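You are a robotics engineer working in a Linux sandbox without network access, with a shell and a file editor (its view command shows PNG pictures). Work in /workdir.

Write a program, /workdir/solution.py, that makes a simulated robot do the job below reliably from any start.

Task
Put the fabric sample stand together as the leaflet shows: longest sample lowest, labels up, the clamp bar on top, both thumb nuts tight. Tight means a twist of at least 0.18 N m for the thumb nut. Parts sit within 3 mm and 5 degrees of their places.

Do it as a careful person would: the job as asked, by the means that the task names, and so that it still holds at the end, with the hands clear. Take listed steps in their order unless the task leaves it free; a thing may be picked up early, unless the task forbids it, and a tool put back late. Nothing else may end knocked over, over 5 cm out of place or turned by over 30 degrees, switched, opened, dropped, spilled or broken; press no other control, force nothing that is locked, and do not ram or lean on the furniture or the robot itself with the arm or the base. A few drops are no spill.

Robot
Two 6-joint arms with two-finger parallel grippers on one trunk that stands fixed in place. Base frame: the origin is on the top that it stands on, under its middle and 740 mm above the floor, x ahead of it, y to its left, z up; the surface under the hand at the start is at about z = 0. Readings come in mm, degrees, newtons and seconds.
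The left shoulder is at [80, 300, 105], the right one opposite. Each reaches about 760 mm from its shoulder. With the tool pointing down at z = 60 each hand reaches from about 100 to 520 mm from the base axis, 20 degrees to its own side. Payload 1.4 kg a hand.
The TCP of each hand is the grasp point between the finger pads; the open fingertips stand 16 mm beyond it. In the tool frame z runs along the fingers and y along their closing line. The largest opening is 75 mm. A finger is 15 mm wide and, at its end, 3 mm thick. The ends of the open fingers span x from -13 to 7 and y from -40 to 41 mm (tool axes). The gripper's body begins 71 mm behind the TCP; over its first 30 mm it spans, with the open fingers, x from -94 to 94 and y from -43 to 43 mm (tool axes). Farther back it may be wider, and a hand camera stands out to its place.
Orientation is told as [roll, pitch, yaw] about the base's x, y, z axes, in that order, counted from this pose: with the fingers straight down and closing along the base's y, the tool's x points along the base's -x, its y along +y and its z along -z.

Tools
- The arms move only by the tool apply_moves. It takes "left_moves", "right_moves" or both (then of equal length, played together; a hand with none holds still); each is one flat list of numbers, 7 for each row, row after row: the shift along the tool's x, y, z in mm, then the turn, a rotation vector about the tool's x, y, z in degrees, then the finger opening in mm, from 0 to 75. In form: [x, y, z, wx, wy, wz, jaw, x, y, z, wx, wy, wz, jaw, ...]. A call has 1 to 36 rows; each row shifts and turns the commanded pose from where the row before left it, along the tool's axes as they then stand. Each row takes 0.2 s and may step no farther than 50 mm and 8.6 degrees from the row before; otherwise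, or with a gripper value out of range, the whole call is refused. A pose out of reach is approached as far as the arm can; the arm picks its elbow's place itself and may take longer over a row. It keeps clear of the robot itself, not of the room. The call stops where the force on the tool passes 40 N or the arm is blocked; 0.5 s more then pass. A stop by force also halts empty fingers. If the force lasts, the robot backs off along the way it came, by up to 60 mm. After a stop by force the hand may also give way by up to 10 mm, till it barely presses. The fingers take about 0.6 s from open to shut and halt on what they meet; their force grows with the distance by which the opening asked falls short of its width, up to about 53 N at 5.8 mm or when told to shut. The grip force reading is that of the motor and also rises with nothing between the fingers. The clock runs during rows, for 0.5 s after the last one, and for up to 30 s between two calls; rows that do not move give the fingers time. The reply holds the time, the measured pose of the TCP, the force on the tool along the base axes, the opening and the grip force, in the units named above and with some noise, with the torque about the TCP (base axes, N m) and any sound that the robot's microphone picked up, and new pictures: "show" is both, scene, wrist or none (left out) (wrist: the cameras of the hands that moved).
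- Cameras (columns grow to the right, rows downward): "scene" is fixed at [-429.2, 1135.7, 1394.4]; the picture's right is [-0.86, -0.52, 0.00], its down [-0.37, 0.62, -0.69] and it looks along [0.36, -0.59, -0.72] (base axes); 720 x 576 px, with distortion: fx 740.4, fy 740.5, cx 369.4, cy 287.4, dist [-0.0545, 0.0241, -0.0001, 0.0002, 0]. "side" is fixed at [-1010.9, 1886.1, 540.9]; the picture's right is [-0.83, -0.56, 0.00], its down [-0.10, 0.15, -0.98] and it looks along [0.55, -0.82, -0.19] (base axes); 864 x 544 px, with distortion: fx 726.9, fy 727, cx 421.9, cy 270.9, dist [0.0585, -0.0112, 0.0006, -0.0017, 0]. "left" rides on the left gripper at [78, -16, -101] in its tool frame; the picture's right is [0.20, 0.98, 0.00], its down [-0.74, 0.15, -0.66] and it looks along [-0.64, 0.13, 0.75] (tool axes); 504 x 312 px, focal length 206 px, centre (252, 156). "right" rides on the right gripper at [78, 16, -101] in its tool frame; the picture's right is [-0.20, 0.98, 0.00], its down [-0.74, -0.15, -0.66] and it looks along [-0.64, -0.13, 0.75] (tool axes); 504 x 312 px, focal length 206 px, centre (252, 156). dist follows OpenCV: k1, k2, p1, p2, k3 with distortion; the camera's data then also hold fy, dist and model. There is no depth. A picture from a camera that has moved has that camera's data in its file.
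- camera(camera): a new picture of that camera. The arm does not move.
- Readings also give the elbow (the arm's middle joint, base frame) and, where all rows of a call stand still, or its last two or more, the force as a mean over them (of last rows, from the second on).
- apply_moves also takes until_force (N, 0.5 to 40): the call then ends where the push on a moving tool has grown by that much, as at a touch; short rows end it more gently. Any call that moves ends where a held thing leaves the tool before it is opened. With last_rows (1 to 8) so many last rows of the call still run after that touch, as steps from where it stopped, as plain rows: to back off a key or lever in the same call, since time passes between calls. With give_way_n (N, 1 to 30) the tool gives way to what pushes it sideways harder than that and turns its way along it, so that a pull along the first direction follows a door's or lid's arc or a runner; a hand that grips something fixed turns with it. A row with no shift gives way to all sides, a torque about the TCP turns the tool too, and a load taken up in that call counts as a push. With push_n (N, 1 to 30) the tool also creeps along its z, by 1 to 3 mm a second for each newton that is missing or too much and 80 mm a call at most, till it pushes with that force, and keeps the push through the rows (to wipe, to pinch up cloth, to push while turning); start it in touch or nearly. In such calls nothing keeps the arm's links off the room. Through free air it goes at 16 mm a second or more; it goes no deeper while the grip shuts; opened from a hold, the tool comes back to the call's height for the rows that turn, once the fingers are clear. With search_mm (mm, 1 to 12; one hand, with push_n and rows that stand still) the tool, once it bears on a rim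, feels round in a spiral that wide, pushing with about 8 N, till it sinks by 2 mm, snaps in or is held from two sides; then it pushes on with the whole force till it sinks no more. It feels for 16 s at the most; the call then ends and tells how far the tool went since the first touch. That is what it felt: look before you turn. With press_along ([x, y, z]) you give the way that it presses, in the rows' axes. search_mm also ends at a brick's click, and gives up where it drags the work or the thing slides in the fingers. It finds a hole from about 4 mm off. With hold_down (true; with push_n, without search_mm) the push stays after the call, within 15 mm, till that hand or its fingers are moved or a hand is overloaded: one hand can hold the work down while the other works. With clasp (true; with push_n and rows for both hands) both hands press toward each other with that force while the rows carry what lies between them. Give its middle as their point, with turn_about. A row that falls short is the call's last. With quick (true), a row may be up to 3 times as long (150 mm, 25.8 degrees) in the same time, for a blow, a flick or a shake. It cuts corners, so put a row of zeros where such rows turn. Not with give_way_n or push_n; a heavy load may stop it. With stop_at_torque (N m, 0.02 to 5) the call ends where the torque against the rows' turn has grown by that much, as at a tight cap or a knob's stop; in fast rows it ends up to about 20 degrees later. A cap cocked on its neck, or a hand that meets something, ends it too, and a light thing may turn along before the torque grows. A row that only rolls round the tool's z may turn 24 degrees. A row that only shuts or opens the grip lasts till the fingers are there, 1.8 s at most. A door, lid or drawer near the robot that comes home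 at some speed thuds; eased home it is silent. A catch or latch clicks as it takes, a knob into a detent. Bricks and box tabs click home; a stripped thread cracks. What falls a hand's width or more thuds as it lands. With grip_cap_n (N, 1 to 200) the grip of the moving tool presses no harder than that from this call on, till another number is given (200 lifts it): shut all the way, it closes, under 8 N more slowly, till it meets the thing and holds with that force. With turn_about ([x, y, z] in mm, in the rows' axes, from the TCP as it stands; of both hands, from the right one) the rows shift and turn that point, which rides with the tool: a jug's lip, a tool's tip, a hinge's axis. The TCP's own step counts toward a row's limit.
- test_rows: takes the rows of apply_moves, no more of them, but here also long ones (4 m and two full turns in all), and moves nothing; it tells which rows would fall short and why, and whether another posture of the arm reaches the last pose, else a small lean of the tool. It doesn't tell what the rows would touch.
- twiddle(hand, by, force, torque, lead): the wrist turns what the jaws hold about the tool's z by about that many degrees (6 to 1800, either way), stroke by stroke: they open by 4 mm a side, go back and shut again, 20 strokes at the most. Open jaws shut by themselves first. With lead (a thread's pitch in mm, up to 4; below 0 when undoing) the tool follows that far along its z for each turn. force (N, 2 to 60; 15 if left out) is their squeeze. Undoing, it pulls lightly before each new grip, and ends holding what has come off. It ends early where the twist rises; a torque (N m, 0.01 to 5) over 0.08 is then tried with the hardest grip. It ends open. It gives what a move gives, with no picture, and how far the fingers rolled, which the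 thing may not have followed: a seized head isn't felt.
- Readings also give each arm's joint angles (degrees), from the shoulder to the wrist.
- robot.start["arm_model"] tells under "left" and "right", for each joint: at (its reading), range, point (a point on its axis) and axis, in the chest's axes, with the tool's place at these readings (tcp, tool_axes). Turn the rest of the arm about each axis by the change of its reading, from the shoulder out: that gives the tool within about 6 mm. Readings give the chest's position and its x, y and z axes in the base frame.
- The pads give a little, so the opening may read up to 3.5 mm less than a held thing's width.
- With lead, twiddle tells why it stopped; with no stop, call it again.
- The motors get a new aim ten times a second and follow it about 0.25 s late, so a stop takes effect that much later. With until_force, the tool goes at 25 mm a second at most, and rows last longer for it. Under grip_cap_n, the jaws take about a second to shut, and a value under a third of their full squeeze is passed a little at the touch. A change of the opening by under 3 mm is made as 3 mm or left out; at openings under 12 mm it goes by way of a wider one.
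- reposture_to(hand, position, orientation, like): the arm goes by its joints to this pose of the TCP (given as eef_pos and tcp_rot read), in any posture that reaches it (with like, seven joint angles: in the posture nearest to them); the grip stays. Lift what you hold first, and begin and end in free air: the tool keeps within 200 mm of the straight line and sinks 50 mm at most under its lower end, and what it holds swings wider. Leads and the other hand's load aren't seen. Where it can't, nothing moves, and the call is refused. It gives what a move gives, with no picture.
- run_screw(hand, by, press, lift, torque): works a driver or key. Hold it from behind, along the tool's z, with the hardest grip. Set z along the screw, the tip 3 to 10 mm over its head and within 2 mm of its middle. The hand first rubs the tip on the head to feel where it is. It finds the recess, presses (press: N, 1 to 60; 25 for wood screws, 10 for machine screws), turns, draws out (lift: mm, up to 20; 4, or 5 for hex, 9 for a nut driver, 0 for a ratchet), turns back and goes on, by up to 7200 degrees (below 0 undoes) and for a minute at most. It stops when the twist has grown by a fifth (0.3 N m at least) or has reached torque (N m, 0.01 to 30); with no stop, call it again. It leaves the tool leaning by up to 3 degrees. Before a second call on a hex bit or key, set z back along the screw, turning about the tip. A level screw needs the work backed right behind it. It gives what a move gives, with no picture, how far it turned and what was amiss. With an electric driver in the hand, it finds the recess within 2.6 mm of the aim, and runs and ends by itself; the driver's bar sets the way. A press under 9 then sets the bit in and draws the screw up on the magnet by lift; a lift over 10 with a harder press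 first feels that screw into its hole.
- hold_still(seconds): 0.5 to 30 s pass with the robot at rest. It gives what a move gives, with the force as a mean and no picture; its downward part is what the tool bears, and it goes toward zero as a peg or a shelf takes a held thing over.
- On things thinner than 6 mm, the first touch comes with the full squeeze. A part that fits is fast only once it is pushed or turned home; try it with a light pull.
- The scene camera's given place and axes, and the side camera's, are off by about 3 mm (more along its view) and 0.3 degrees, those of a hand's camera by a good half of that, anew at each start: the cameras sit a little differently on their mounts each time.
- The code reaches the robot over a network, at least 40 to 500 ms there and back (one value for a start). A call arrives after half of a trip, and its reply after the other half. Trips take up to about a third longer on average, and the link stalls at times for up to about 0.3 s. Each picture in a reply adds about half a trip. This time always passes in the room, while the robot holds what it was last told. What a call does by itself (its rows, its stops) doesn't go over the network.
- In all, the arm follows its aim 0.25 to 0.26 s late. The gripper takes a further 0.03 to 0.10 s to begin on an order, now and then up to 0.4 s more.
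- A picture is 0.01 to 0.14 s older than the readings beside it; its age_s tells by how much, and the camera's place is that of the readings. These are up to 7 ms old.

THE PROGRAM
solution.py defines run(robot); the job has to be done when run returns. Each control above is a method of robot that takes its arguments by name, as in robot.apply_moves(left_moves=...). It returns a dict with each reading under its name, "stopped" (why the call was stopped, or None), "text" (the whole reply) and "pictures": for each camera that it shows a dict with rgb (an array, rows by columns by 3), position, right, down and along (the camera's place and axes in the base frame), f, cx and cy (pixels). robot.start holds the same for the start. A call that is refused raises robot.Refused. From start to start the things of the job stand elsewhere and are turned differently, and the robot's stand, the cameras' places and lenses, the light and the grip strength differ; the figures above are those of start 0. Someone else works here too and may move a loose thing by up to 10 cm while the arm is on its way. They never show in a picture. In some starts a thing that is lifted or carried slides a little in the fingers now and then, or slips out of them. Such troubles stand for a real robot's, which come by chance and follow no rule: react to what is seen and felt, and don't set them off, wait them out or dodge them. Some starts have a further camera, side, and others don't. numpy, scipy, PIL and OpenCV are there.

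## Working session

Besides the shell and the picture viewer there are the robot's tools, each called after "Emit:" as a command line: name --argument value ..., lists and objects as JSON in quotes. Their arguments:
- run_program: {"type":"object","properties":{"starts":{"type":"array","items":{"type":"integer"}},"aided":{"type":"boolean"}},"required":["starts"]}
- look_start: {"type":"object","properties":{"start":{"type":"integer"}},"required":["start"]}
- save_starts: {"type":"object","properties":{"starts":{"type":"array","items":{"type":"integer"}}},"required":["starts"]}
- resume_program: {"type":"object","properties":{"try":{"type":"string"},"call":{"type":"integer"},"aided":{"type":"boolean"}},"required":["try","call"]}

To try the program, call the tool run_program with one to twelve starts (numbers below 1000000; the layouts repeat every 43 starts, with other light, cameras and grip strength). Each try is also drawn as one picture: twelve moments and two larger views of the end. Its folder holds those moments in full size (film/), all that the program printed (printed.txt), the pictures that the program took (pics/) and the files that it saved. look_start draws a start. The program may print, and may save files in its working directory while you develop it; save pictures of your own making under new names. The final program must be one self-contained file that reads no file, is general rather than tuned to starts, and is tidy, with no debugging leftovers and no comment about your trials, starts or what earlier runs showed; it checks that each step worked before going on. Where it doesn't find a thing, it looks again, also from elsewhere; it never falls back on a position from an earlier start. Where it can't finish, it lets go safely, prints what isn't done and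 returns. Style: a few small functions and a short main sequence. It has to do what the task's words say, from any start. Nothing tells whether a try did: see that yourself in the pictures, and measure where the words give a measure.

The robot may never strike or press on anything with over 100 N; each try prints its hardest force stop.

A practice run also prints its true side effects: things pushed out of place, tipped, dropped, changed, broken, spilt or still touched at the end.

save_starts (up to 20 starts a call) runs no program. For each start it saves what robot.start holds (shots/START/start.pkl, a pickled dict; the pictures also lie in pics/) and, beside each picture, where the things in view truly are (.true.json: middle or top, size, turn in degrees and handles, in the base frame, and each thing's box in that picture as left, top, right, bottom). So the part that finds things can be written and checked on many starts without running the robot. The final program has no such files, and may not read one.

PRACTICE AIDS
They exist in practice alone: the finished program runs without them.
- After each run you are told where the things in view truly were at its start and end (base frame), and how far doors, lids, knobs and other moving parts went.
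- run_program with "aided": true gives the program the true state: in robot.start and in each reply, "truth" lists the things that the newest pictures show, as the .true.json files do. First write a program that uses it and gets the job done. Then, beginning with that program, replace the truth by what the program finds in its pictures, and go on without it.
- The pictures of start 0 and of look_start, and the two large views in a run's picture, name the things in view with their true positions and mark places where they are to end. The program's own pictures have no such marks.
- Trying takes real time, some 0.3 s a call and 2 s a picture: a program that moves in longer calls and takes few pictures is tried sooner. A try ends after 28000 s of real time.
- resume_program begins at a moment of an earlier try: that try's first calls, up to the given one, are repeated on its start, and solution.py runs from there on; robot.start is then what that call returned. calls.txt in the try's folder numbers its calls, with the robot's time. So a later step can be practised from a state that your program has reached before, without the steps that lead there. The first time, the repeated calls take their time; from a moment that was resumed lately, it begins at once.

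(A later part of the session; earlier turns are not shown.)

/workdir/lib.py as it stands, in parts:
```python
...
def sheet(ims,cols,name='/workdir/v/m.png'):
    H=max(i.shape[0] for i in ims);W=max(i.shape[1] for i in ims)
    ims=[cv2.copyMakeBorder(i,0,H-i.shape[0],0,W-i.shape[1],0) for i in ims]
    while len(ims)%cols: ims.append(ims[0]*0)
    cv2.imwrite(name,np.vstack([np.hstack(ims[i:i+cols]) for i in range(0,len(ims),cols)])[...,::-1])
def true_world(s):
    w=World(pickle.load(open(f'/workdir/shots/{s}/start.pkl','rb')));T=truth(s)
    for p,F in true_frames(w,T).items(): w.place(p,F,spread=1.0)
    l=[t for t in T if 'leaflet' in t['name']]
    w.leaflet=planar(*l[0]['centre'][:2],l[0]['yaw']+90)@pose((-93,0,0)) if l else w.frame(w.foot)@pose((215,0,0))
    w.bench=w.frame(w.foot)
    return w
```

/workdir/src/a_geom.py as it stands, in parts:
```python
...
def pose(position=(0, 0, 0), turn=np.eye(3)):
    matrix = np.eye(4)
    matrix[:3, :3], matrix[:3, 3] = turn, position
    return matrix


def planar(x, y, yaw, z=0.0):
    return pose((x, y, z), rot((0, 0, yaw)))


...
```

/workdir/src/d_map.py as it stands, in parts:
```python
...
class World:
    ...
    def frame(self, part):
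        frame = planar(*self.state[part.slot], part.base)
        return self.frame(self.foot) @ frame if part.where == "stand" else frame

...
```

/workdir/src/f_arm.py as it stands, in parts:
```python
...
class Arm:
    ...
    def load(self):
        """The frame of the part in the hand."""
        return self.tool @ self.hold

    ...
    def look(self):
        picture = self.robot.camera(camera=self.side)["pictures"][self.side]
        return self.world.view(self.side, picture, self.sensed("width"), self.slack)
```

Emit:
run_program --starts '[141,143,147,151,158,163,169,166,138,134,148,157]' --aided true

```text
start 141: the program ran to its end; ended at 30 s after 22 calls; force stops 0; side effects: none; picture: runs/024_start141/film.png
truly, at the start (base frame, mm): fabric sample middle [362.0, -117.0, 4.0], turned -85.0 degrees; fabric sample middle [419.0, 265.0, 4.0], turned -89.0 degrees; fabric sample middle [249.0, 468.0, 4.0], turned -111.0 degrees; fabric sample middle [434.0, -22.0, 4.0], turned -92.0 degrees; fabric sample middle [468.0, 442.0, 4.0], turned 103.0 degrees; fabric sample middle [620.0, -164.0, 4.0], turned -127.0 degrees; fabric sample middle [232.0, -251.0, 4.0], turned 51.0 degrees; clamp bar middle [284.0, -15.0, 5.0], turned 180.0 degrees; thumb nut middle [318.0, 344.0, 9.0], turned 101.0 degrees; thumb nut middle [400.0, 210.0, 9.0], turned 178.0 degrees; sample stand foot middle [365.0, 120.0, 49.0], turned -90.0 degrees; sample stand leaflet middle [670.0, 128.0, 133.0], turned -90.0 degrees
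truly, at the end (base frame, mm): fabric sample middle [362.0, -117.0, 4.0], turned -85.0 degrees; fabric sample middle [419.0, 265.0, 4.0], turned -89.0 degrees; fabric sample middle [249.0, 468.0, 4.0], turned -111.0 degrees; fabric sample middle [434.0, -22.0, 4.0], turned -92.0 degrees; fabric sample middle [468.0, 442.0, 4.0], turned 103.0 degrees; fabric sample middle [620.0, -164.0, 4.0], turned -127.0 degrees; fabric sample middle [232.0, -251.0, 4.0], turned 51.0 degrees; clamp bar middle [284.0, -15.0, 5.0], turned 180.0 degrees; thumb nut middle [318.0, 344.0, 9.0], turned 101.0 degrees; thumb nut middle [400.0, 210.0, 9.0], turned 178.0 degrees; sample stand foot middle [365.0, 120.0, 49.0], turned -90.0 degrees; sample stand leaflet middle [670.0, 128.0, 133.0], turned -90.0 degrees

start 143: the program ran to its end; ended at 33 s after 24 calls; force stops 0; side effects: none; picture: runs/024_start143/film.png
truly, at the start (base frame, mm): fabric sample middle [353.0, -576.0, 4.0], turned 169.0 degrees; fabric sample middle [133.0, -122.0, 4.0], turned 23.0 degrees; fabric sample middle [341.0, 235.0, 4.0], turned -59.0 degrees; fabric sample middle [423.0, -354.0, 4.0], turned -74.0 degrees; fabric sample middle [382.0, -3.0, 4.0], turned 74.0 degrees; fabric sample middle [484.0, -621.0, 4.0], turned -139.0 degrees; fabric sample middle [125.0, -422.0, 4.0], turned -8.0 degrees; clamp bar middle [213.0, -298.0, 5.0], turned 74.0 degrees; thumb nut middle [447.0, 94.0, 9.0], turned 107.0 degrees; thumb nut middle [249.0, 123.0, 9.0], turned -81.0 degrees; model tree middle [340.0, 620.0, 32.0], turned -90.0 degrees; model trunk middle [475.0, 620.0, 16.0], turned -90.0 degrees; sample stand foot middle [365.0, -180.0, 49.0], turned -90.0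 degrees
truly, at the end (base frame, mm): fabric sample middle [353.0, -576.0, 4.0], turned 169.0 degrees; fabric sample middle [133.0, -122.0, 4.0], turned 23.0 degrees; fabric sample middle [341.0, 235.0, 4.0], turned -59.0 degrees; fabric sample middle [423.0, -354.0, 4.0], turned -74.0 degrees; fabric sample middle [382.0, -3.0, 4.0], turned 74.0 degrees; fabric sample middle [484.0, -621.0, 4.0], turned -139.0 degrees; fabric sample middle [125.0, -422.0, 4.0], turned -8.0 degrees; clamp bar middle [213.0, -298.0, 5.0], turned 74.0 degrees; thumb nut middle [447.0, 94.0, 9.0], turned 107.0 degrees; thumb nut middle [249.0, 123.0, 9.0], turned -81.0 degrees; sample stand foot middle [365.0, -180.0, 49.0], turned -90.0 degrees; sample stand leaflet middle [664.0, -192.0, 133.0], turned -93.0 degrees; model trunk middle [475.0, 620.0, 16.0], turned -90.0 degrees; model tree middle [340.0, 620.0, 32.0], turned -90.0 degrees; model armchair middle [255.0, 620.0, 26.0], turned -90.0 degrees

start 147: the program ran to its end; ended at 36 s after 22 calls; force stops 0; side effects: none; picture: runs/024_start147/film.png
truly, at the start (base frame, mm): fabric sample middle [577.0, -300.0, 4.0], turned -43.0 degrees; fabric sample middle [335.0, 10.0, 4.0], turned -34.0 degrees; fabric sample middle [191.0, 181.0, 4.0], turned 107.0 degrees; fabric sample middle [528.0, -171.0, 4.0], turned -51.0 degrees; fabric sample middle [264.0, 79.0, 4.0], turned -40.0 degrees; fabric sample middle [771.0, -252.0, 4.0], turned 117.0 degrees; fabric sample middle [349.0, -549.0, 4.0], turned -20.0 degrees; clamp bar middle [254.0, -346.0, 5.0], turned -159.0 degrees; thumb nut middle [148.0, -143.0, 9.0], turned 100.0 degrees; thumb nut middle [175.0, -42.0, 9.0], turned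 -142.0 degrees; sample stand foot middle [385.0, -152.0, 49.0], turned -45.0 degrees; sample stand leaflet middle [561.0, 125.0, 133.0], turned -44.0 degrees
truly, at the end (base frame, mm): fabric sample middle [577.0, -300.0, 4.0], turned -43.0 degrees; fabric sample middle [335.0, 10.0, 4.0], turned -34.0 degrees; fabric sample middle [191.0, 181.0, 4.0], turned 107.0 degrees; fabric sample middle [528.0, -171.0, 4.0], turned -51.0 degrees; fabric sample middle [264.0, 79.0, 4.0], turned -40.0 degrees; fabric sample middle [771.0, -252.0, 4.0], turned 117.0 degrees; fabric sample middle [349.0, -549.0, 4.0], turned -20.0 degrees; clamp bar middle [254.0, -346.0, 5.0], turned -159.0 degrees; thumb nut middle [148.0, -143.0, 9.0], turned 100.0 degrees; thumb nut middle [175.0, -42.0, 9.0], turned -142.0 degrees; sample stand foot middle [385.0, -152.0, 49.0], turned -45.0 degrees; sample stand leaflet middle [561.0, 125.0, 133.0], turned -44.0 degrees; model trunk middle [-103.0, 491.0, 16.0], turned -45.0 degrees

start 151: the program ran to its end; ended at 37 s after 24 calls; force stops 0; side effects: none; picture: runs/024_start151/film.png
truly, at the start (base frame, mm): fabric sample middle [315.0, -418.0, 4.0], turned -78.0 degrees; fabric sample middle [326.0, -56.0, 4.0], turned 83.0 degrees; fabric sample middle [167.0, 62.0, 4.0], turned 109.0 degrees; fabric sample middle [414.0, -301.0, 4.0], turned 79.0 degrees; fabric sample middle [422.0, 85.0, 4.0], turned -82.0 degrees; fabric sample middle [521.0, -565.0, 4.0], turned 138.0 degrees; fabric sample middle [246.0, -608.0, 4.0], turned -119.0 degrees; clamp bar middle [238.0, -312.0, 5.0], turned -81.0 degrees; thumb nut middle [148.0, -74.0, 9.0], turned -166.0 degrees; thumb nut middle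 [490.0, -93.0, 9.0], turned -127.0 degrees; sample stand foot middle [365.0, -180.0, 49.0], turned -90.0 degrees; sample stand leaflet middle [670.0, -216.0, 133.0], turned -95.0 degrees; model trunk middle [475.0, 620.0, 16.0], turned -90.0 degrees
truly, at the end (base frame, mm): fabric sample middle [315.0, -418.0, 4.0], turned -78.0 degrees; fabric sample middle [326.0, -56.0, 4.0], turned 83.0 degrees; fabric sample middle [167.0, 62.0, 4.0], turned 109.0 degrees; fabric sample middle [414.0, -301.0, 4.0], turned 79.0 degrees; fabric sample middle [422.0, 85.0, 4.0], turned -82.0 degrees; fabric sample middle [521.0, -565.0, 4.0], turned 138.0 degrees; fabric sample middle [246.0, -608.0, 4.0], turned -119.0 degrees; clamp bar middle [238.0, -312.0, 5.0], turned -81.0 degrees; thumb nut middle [148.0, -74.0, 9.0], turned -166.0 degrees; thumb nut middle [490.0, -93.0, 9.0], turned -127.0 degrees; sample stand foot middle [365.0, -180.0, 49.0], turned -90.0 degrees; sample stand leaflet middle [670.0, -216.0, 133.0], turned -95.0 degrees; model trunk middle [475.0, 620.0, 16.0], turned -90.0 degrees

start 158: the program ran to its end; ended at 29 s after 19 calls; force stops 0; side effects: none; picture: runs/024_start158/film.png
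truly, at the start (base frame, mm): fabric sample middle [269.0, -49.0, 4.0], turned 88.0 degrees; fabric sample middle [293.0, 278.0, 4.0], turned -98.0 degrees; fabric sample middle [154.0, 599.0, 4.0], turned 91.0 degrees; fabric sample middle [339.0, 51.0, 4.0], turned -107.0 degrees; fabric sample middle [224.0, 436.0, 4.0], turned -68.0 degrees; fabric sample middle [481.0, -151.0, 4.0], turned -39.0 degrees; fabric sample middle [328.0, -176.0, 4.0], turned 166.0 degrees; clamp bar middle [68.0, -114.0, 5.0], turned 34.0 degrees; thumb nut middle [482.0, 295.0, 9.0], turned -102.0 degrees; thumb nut middle [430.0, 444.0, 9.0], turned -101.0 degrees; sample stand foot middle [315.0, 170.0, 49.0], turned -90.0 degrees; sample stand leaflet middle [626.0, 185.0, 133.0], turned -89.0 degrees
truly, at the end (base frame, mm): fabric sample middle [269.0, -49.0, 4.0], turned 88.0 degrees; fabric sample middle [293.0, 278.0, 4.0], turned -98.0 degrees; fabric sample middle [154.0, 599.0, 4.0], turned 91.0 degrees; fabric sample middle [339.0, 51.0, 4.0], turned -107.0 degrees; fabric sample middle [224.0, 436.0, 4.0], turned -68.0 degrees; fabric sample middle [481.0, -151.0, 4.0], turned -39.0 degrees; fabric sample middle [328.0, -176.0, 4.0], turned 166.0 degrees; clamp bar middle [68.0, -114.0, 5.0], turned 34.0 degrees; thumb nut middle [482.0, 295.0, 9.0], turned -102.0 degrees; thumb nut middle [430.0, 444.0, 9.0], turned -101.0 degrees; sample stand leaflet middle [626.0, 185.0, 133.0], turned -89.0 degrees; sample stand foot middle [315.0, 170.0, 49.0], turned -90.0 degrees

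start 163: the program ran to its end; ended at 32 s after 22 calls; force stops 0; side effects: none; picture: runs/024_start163/film.png
truly, at the start (base frame, mm): fabric sample middle [543.0, -311.0, 4.0], turned -45.0 degrees; fabric sample middle [214.0, -127.0, 4.0], turned 138.0 degrees; fabric sample middle [141.0, 204.0, 4.0], turned 143.0 degrees; fabric sample middle [513.0, -209.0, 4.0], turned -50.0 degrees; fabric sample middle [221.0, 53.0, 4.0], turned -73.0 degrees; fabric sample middle [805.0, -216.0, 4.0], turned 179.0 degrees; fabric sample middle [296.0, -477.0, 4.0], turned 45.0 degrees; clamp bar middle [661.0, -429.0, 5.0], turned 172.0 degrees; thumb nut middle [95.0, -51.0, 9.0], turned 113.0 degrees; thumb nut middle [329.0, 16.0, 9.0], turned 79.0 degrees; sample stand leaflet middle [586.0, 71.0, 133.0], turned -42.0 degrees; sample stand foot middle [385.0, -152.0, 49.0], turned -45.0 degrees
truly, at the end (base frame, mm): fabric sample middle [543.0, -311.0, 4.0], turned -45.0 degrees; fabric sample middle [214.0, -127.0, 4.0], turned 138.0 degrees; fabric sample middle [141.0, 204.0, 4.0], turned 143.0 degrees; fabric sample middle [513.0, -209.0, 4.0], turned -50.0 degrees; fabric sample middle [221.0, 53.0, 4.0], turned -73.0 degrees; fabric sample middle [805.0, -216.0, 4.0], turned 179.0 degrees; fabric sample middle [296.0, -477.0, 4.0], turned 45.0 degrees; clamp bar middle [661.0, -429.0, 5.0], turned 172.0 degrees; thumb nut middle [95.0, -51.0, 9.0], turned 113.0 degrees; thumb nut middle [329.0, 16.0, 9.0], turned 79.0 degrees; sample stand foot middle [385.0, -152.0, 49.0], turned -45.0 degrees; sample stand leaflet middle [586.0, 71.0, 133.0], turned -42.0 degrees

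start 169: the program ran to its end; ended at 36 s after 24 calls; force stops 0; side effects: none; picture: runs/024_start169/film.png
truly, at the start (base frame, mm): fabric sample middle [628.0, -226.0, 4.0], turned 136.0 degrees; fabric sample middle [281.0, -5.0, 4.0], turned -42.0 degrees; fabric sample middle [130.0, 158.0, 4.0], turned -22.0 degrees; fabric sample middle [539.0, -135.0, 4.0], turned -27.0 degrees; fabric sample middle [253.0, 80.0, 4.0], turned -46.0 degrees; fabric sample middle [781.0, -271.0, 4.0], turned 36.0 degrees; fabric sample middle [440.0, -470.0, 4.0], turned -131.0 degrees; clamp bar middle [254.0, -250.0, 5.0], turned -51.0 degrees; thumb nut middle [199.0, -172.0, 9.0], turned -51.0 degrees; thumb nut middle [397.0, 139.0, 9.0], turned 58.0 degrees; sample stand foot middle [385.0, -81.0, 49.0], turned -45.0 degrees; sample stand leaflet middle [607.0, 141.0, 133.0], turned -45.0 degrees
truly, at the end (base frame, mm): fabric sample middle [628.0, -226.0, 4.0], turned 136.0 degrees; fabric sample middle [281.0, -5.0, 4.0], turned -42.0 degrees; fabric sample middle [130.0, 158.0, 4.0], turned -22.0 degrees; fabric sample middle [539.0, -135.0, 4.0], turned -27.0 degrees; fabric sample middle [253.0, 80.0, 4.0], turned -46.0 degrees; fabric sample middle [781.0, -271.0, 4.0], turned 36.0 degrees; fabric sample middle [440.0, -470.0, 4.0], turned -131.0 degrees; clamp bar middle [254.0, -250.0, 5.0], turned -51.0 degrees; thumb nut middle [199.0, -172.0, 9.0], turned -51.0 degrees; thumb nut middle [397.0, 139.0, 9.0], turned 58.0 degrees; sample stand leaflet middle [607.0, 141.0, 133.0], turned -45.0 degrees; sample stand foot middle [385.0, -81.0, 49.0], turned -45.0 degrees

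start 166: the program ran to its end; ended at 34 s after 24 calls; force stops 0; side effects: none; picture: runs/024_start166/film.png
truly, at the start (base frame, mm): fabric sample middle [401.0, -203.0, 4.0], turned -92.0 degrees; fabric sample middle [379.0, 137.0, 4.0], turned -96.0 degrees; fabric sample middle [531.0, 399.0, 4.0], turned 97.0 degrees; fabric sample middle [453.0, -109.0, 4.0], turned -92.0 degrees; fabric sample middle [428.0, 233.0, 4.0], turned -79.0 degrees; fabric sample middle [535.0, -357.0, 4.0], turned 104.0 degrees; fabric sample middle [259.0, -340.0, 4.0], turned -28.0 degrees; clamp bar middle [196.0, -199.0, 5.0], turned -133.0 degrees; thumb nut middle [544.0, 92.0, 9.0], turned -90.0 degrees; thumb nut middle [127.0, 241.0, 9.0], turned -11.0 degrees; sample stand foot middle [365.0, 20.0, 49.0], turned -90.0 degrees; sample stand leaflet middle [685.0, 10.0, 133.0], turned -91.0 degrees
truly, at the end (base frame, mm): fabric sample middle [401.0, -203.0, 4.0], turned -92.0 degrees; fabric sample middle [379.0, 137.0, 4.0], turned -96.0 degrees; fabric sample middle [531.0, 399.0, 4.0], turned 97.0 degrees; fabric sample middle [453.0, -109.0, 4.0], turned -92.0 degrees; fabric sample middle [428.0, 233.0, 4.0], turned -79.0 degrees; fabric sample middle [535.0, -357.0, 4.0], turned 104.0 degrees; fabric sample middle [259.0, -340.0, 4.0], turned -28.0 degrees; clamp bar middle [196.0, -199.0, 5.0], turned -133.0 degrees; thumb nut middle [544.0, 92.0, 9.0], turned -90.0 degrees; thumb nut middle [127.0, 241.0, 9.0], turned -11.0 degrees; sample stand foot middle [365.0, 20.0, 49.0], turned -90.0 degrees; sample stand leaflet middle [685.0, 10.0, 133.0], turned -91.0 degrees

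start 138: the program ran to its end; ended at 36 s after 24 calls; force stops 0; side effects: none; picture: runs/024_start138/film.png
truly, at the start (base frame, mm): fabric sample middle [270.0, -248.0, 4.0], turned -98.0 degrees; fabric sample middle [291.0, 151.0, 4.0], turned 80.0 degrees; fabric sample middle [267.0, 453.0, 4.0], turned -9.0 degrees; fabric sample middle [381.0, -132.0, 4.0], turned -71.0 degrees; fabric sample middle [335.0, 244.0, 4.0], turned 86.0 degrees; fabric sample middle [500.0, -402.0, 4.0], turned -35.0 degrees; fabric sample middle [214.0, -405.0, 4.0], turned 159.0 degrees; clamp bar middle [137.0, -117.0, 5.0], turned -32.0 degrees; thumb nut middle [169.0, -5.0, 9.0], turned 58.0 degrees; thumb nut middle [590.0, 229.0, 9.0], turned -121.0 degrees; sample stand foot middle [365.0, 20.0, 49.0], turned -90.0 degrees; sample stand leaflet middle [669.0, -51.0, 133.0], turned -95.0 degrees
truly, at the end (base frame, mm): fabric sample middle [270.0, -248.0, 4.0], turned -98.0 degrees; fabric sample middle [291.0, 151.0, 4.0], turned 80.0 degrees; fabric sample middle [267.0, 453.0, 4.0], turned -9.0 degrees; fabric sample middle [381.0, -132.0, 4.0], turned -71.0 degrees; fabric sample middle [335.0, 244.0, 4.0], turned 86.0 degrees; fabric sample middle [500.0, -402.0, 4.0], turned -35.0 degrees; fabric sample middle [214.0, -405.0, 4.0], turned 159.0 degrees; clamp bar middle [137.0, -117.0, 5.0], turned -32.0 degrees; thumb nut middle [590.0, 229.0, 9.0], turned -121.0 degrees; sample stand foot middle [365.0, 20.0, 49.0], turned -90.0 degrees; sample stand leaflet middle [669.0, -51.0, 133.0], turned -95.0 degrees

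start 134: the program ran to its end; ended at 33 s after 22 calls; force stops 0; side effects: none; picture: runs/024_start134/film.png
truly, at the start (base frame, mm): fabric sample middle [349.0, -119.0, 4.0], turned -86.0 degrees; fabric sample middle [296.0, 249.0, 4.0], turned -85.0 degrees; fabric sample middle [412.0, 477.0, 4.0], turned -93.0 degrees; fabric sample middle [452.0, 21.0, 4.0], turned -92.0 degrees; fabric sample middle [375.0, 381.0, 4.0], turned -99.0 degrees; fabric sample middle [551.0, -217.0, 4.0], turned 4.0 degrees; fabric sample middle [239.0, -242.0, 4.0], turned -53.0 degrees; clamp bar middle [116.0, 53.0, 5.0], turned 39.0 degrees; thumb nut middle [216.0, 498.0, 9.0], turned -162.0 degrees; thumb nut middle [527.0, 295.0, 9.0], turned -142.0 degrees; sample stand foot middle [365.0, 120.0, 49.0], turned -90.0 degrees; sample stand leaflet middle [687.0, 193.0, 133.0], turned -89.0 degrees
truly, at the end (base frame, mm): fabric sample middle [349.0, -119.0, 4.0], turned -86.0 degrees; fabric sample middle [296.0, 249.0, 4.0], turned -85.0 degrees; fabric sample middle [412.0, 477.0, 4.0], turned -93.0 degrees; fabric sample middle [452.0, 21.0, 4.0], turned -92.0 degrees; fabric sample middle [375.0, 381.0, 4.0], turned -99.0 degrees; fabric sample middle [551.0, -217.0, 4.0], turned 4.0 degrees; fabric sample middle [239.0, -242.0, 4.0], turned -53.0 degrees; clamp bar middle [116.0, 53.0, 5.0], turned 39.0 degrees; thumb nut middle [216.0, 498.0, 9.0], turned -162.0 degrees; thumb nut middle [527.0, 295.0, 9.0], turned -142.0 degrees; sample stand foot middle [365.0, 120.0, 49.0], turned -90.0 degrees; sample stand leaflet middle [687.0, 193.0, 133.0], turned -89.0 degrees

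start 148: the program ran to its end; ended at 35 s after 24 calls; force stops 0; side effects: none; picture: runs/024_start148/film.png
truly, at the start (base frame, mm): fabric sample middle [270.0, -218.0, 4.0], turned -91.0 degrees; fabric sample middle [373.0, 150.0, 4.0], turned 93.0 degrees; fabric sample middle [417.0, 442.0, 4.0], turned 107.0 degrees; fabric sample middle [383.0, -117.0, 4.0], turned -94.0 degrees; fabric sample middle [419.0, 302.0, 4.0], turned -77.0 degrees; fabric sample middle [599.0, -359.0, 4.0], turned 120.0 degrees; fabric sample middle [201.0, -374.0, 4.0], turned -13.0 degrees; clamp bar middle [119.0, -99.0, 5.0], turned -127.0 degrees; thumb nut middle [294.0, 301.0, 9.0], turned -12.0 degrees; thumb nut middle [550.0, 291.0, 9.0], turned 30.0 degrees; sample stand foot middle [365.0, 20.0, 49.0], turned -90.0 degrees; sample stand leaflet middle [679.0, 20.0, 133.0], turned -90.0 degrees
truly, at the end (base frame, mm): fabric sample middle [270.0, -218.0, 4.0], turned -91.0 degrees; fabric sample middle [373.0, 150.0, 4.0], turned 93.0 degrees; fabric sample middle [417.0, 442.0, 4.0], turned 107.0 degrees; fabric sample middle [383.0, -117.0, 4.0], turned -94.0 degrees; fabric sample middle [419.0, 302.0, 4.0], turned -77.0 degrees; fabric sample middle [599.0, -359.0, 4.0], turned 120.0 degrees; fabric sample middle [201.0, -374.0, 4.0], turned -13.0 degrees; clamp bar middle [119.0, -99.0, 5.0], turned -127.0 degrees; thumb nut middle [294.0, 301.0, 9.0], turned -12.0 degrees; thumb nut middle [550.0, 291.0, 9.0], turned 30.0 degrees; sample stand foot middle [365.0, 20.0, 49.0], turned -90.0 degrees; sample stand leaflet middle [679.0, 20.0, 133.0], turned -90.0 degrees

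start 157: the program ran to its end; ended at 38 s after 24 calls; force stops 0; side effects: none; picture: runs/024_start157/film.png
truly, at the start (base frame, mm): fabric sample middle [190.0, -445.0, 4.0], turned 93.0 degrees; fabric sample middle [384.0, -33.0, 4.0], turned -92.0 degrees; fabric sample middle [422.0, 110.0, 4.0], turned -95.0 degrees; fabric sample middle [447.0, -278.0, 4.0], turned -85.0 degrees; fabric sample middle [174.0, 127.0, 4.0], turned 153.0 degrees; fabric sample middle [454.0, -516.0, 4.0], turned -47.0 degrees; fabric sample middle [263.0, -587.0, 4.0], turned 81.0 degrees; clamp bar middle [199.0, -285.0, 5.0], turned -98.0 degrees; thumb nut middle [267.0, 114.0, 9.0], turned -77.0 degrees; thumb nut middle [539.0, -61.0, 9.0], turned -11.0 degrees; sample stand foot middle [365.0, -180.0, 49.0], turned -90.0 degrees; sample stand leaflet middle [679.0, -186.0, 133.0], turned -92.0 degrees; model tree middle [340.0, 620.0, 32.0], turned -90.0 degrees; model trunk middle [475.0, 620.0, 16.0], turned -90.0 degrees; model armchair middle [255.0, 620.0, 26.0], turned -90.0 degrees
truly, at the end (base frame, mm): fabric sample middle [190.0, -445.0, 4.0], turned 93.0 degrees; fabric sample middle [384.0, -33.0, 4.0], turned -92.0 degrees; fabric sample middle [422.0, 110.0, 4.0], turned -95.0 degrees; fabric sample middle [447.0, -278.0, 4.0], turned -85.0 degrees; fabric sample middle [174.0, 127.0, 4.0], turned 153.0 degrees; fabric sample middle [454.0, -516.0, 4.0], turned -47.0 degrees; fabric sample middle [263.0, -587.0, 4.0], turned 81.0 degrees; clamp bar middle [199.0, -285.0, 5.0], turned -98.0 degrees; thumb nut middle [267.0, 114.0, 9.0], turned -77.0 degrees; thumb nut middle [539.0, -61.0, 9.0], turned -11.0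 degrees; sample stand foot middle [365.0, -180.0, 49.0], turned -90.0 degrees; sample stand leaflet middle [679.0, -186.0, 133.0], turned -92.0 degrees; model trunk middle [475.0, 620.0, 16.0], turned -90.0 degrees; model tree middle [340.0, 620.0, 32.0], turned -90.0 degrees; model armchair middle [255.0, 620.0, 26.0], turned -90.0 degrees
```

```bash
cd /workdir
python3 - <<'E'
from lib import *
import re
s=open('lib.py').read()
s=s.replace("else w.frame(w.foot)@pose((215,0,0))","else planar(664,-192,-3)@pose((-93,0,0))")
open('lib.py','w').write(s)
ims=[]
for st in (141,163,158):
    L=pickle.load(open(f'runs/024_start{st}/log.pkl','rb'))
    w=true_world(st%43)
    ims+=[e['reply']['pictures'][e['kw']['camera']]['rgb'][::-1,::-1] for e in L if e['name']=='camera' and e['kw']['camera']!='scene'][:8]
    while len(ims)%4: ims.append(ims[0]*0)
sheet(ims,4)
E
```

```text
(no output)
```

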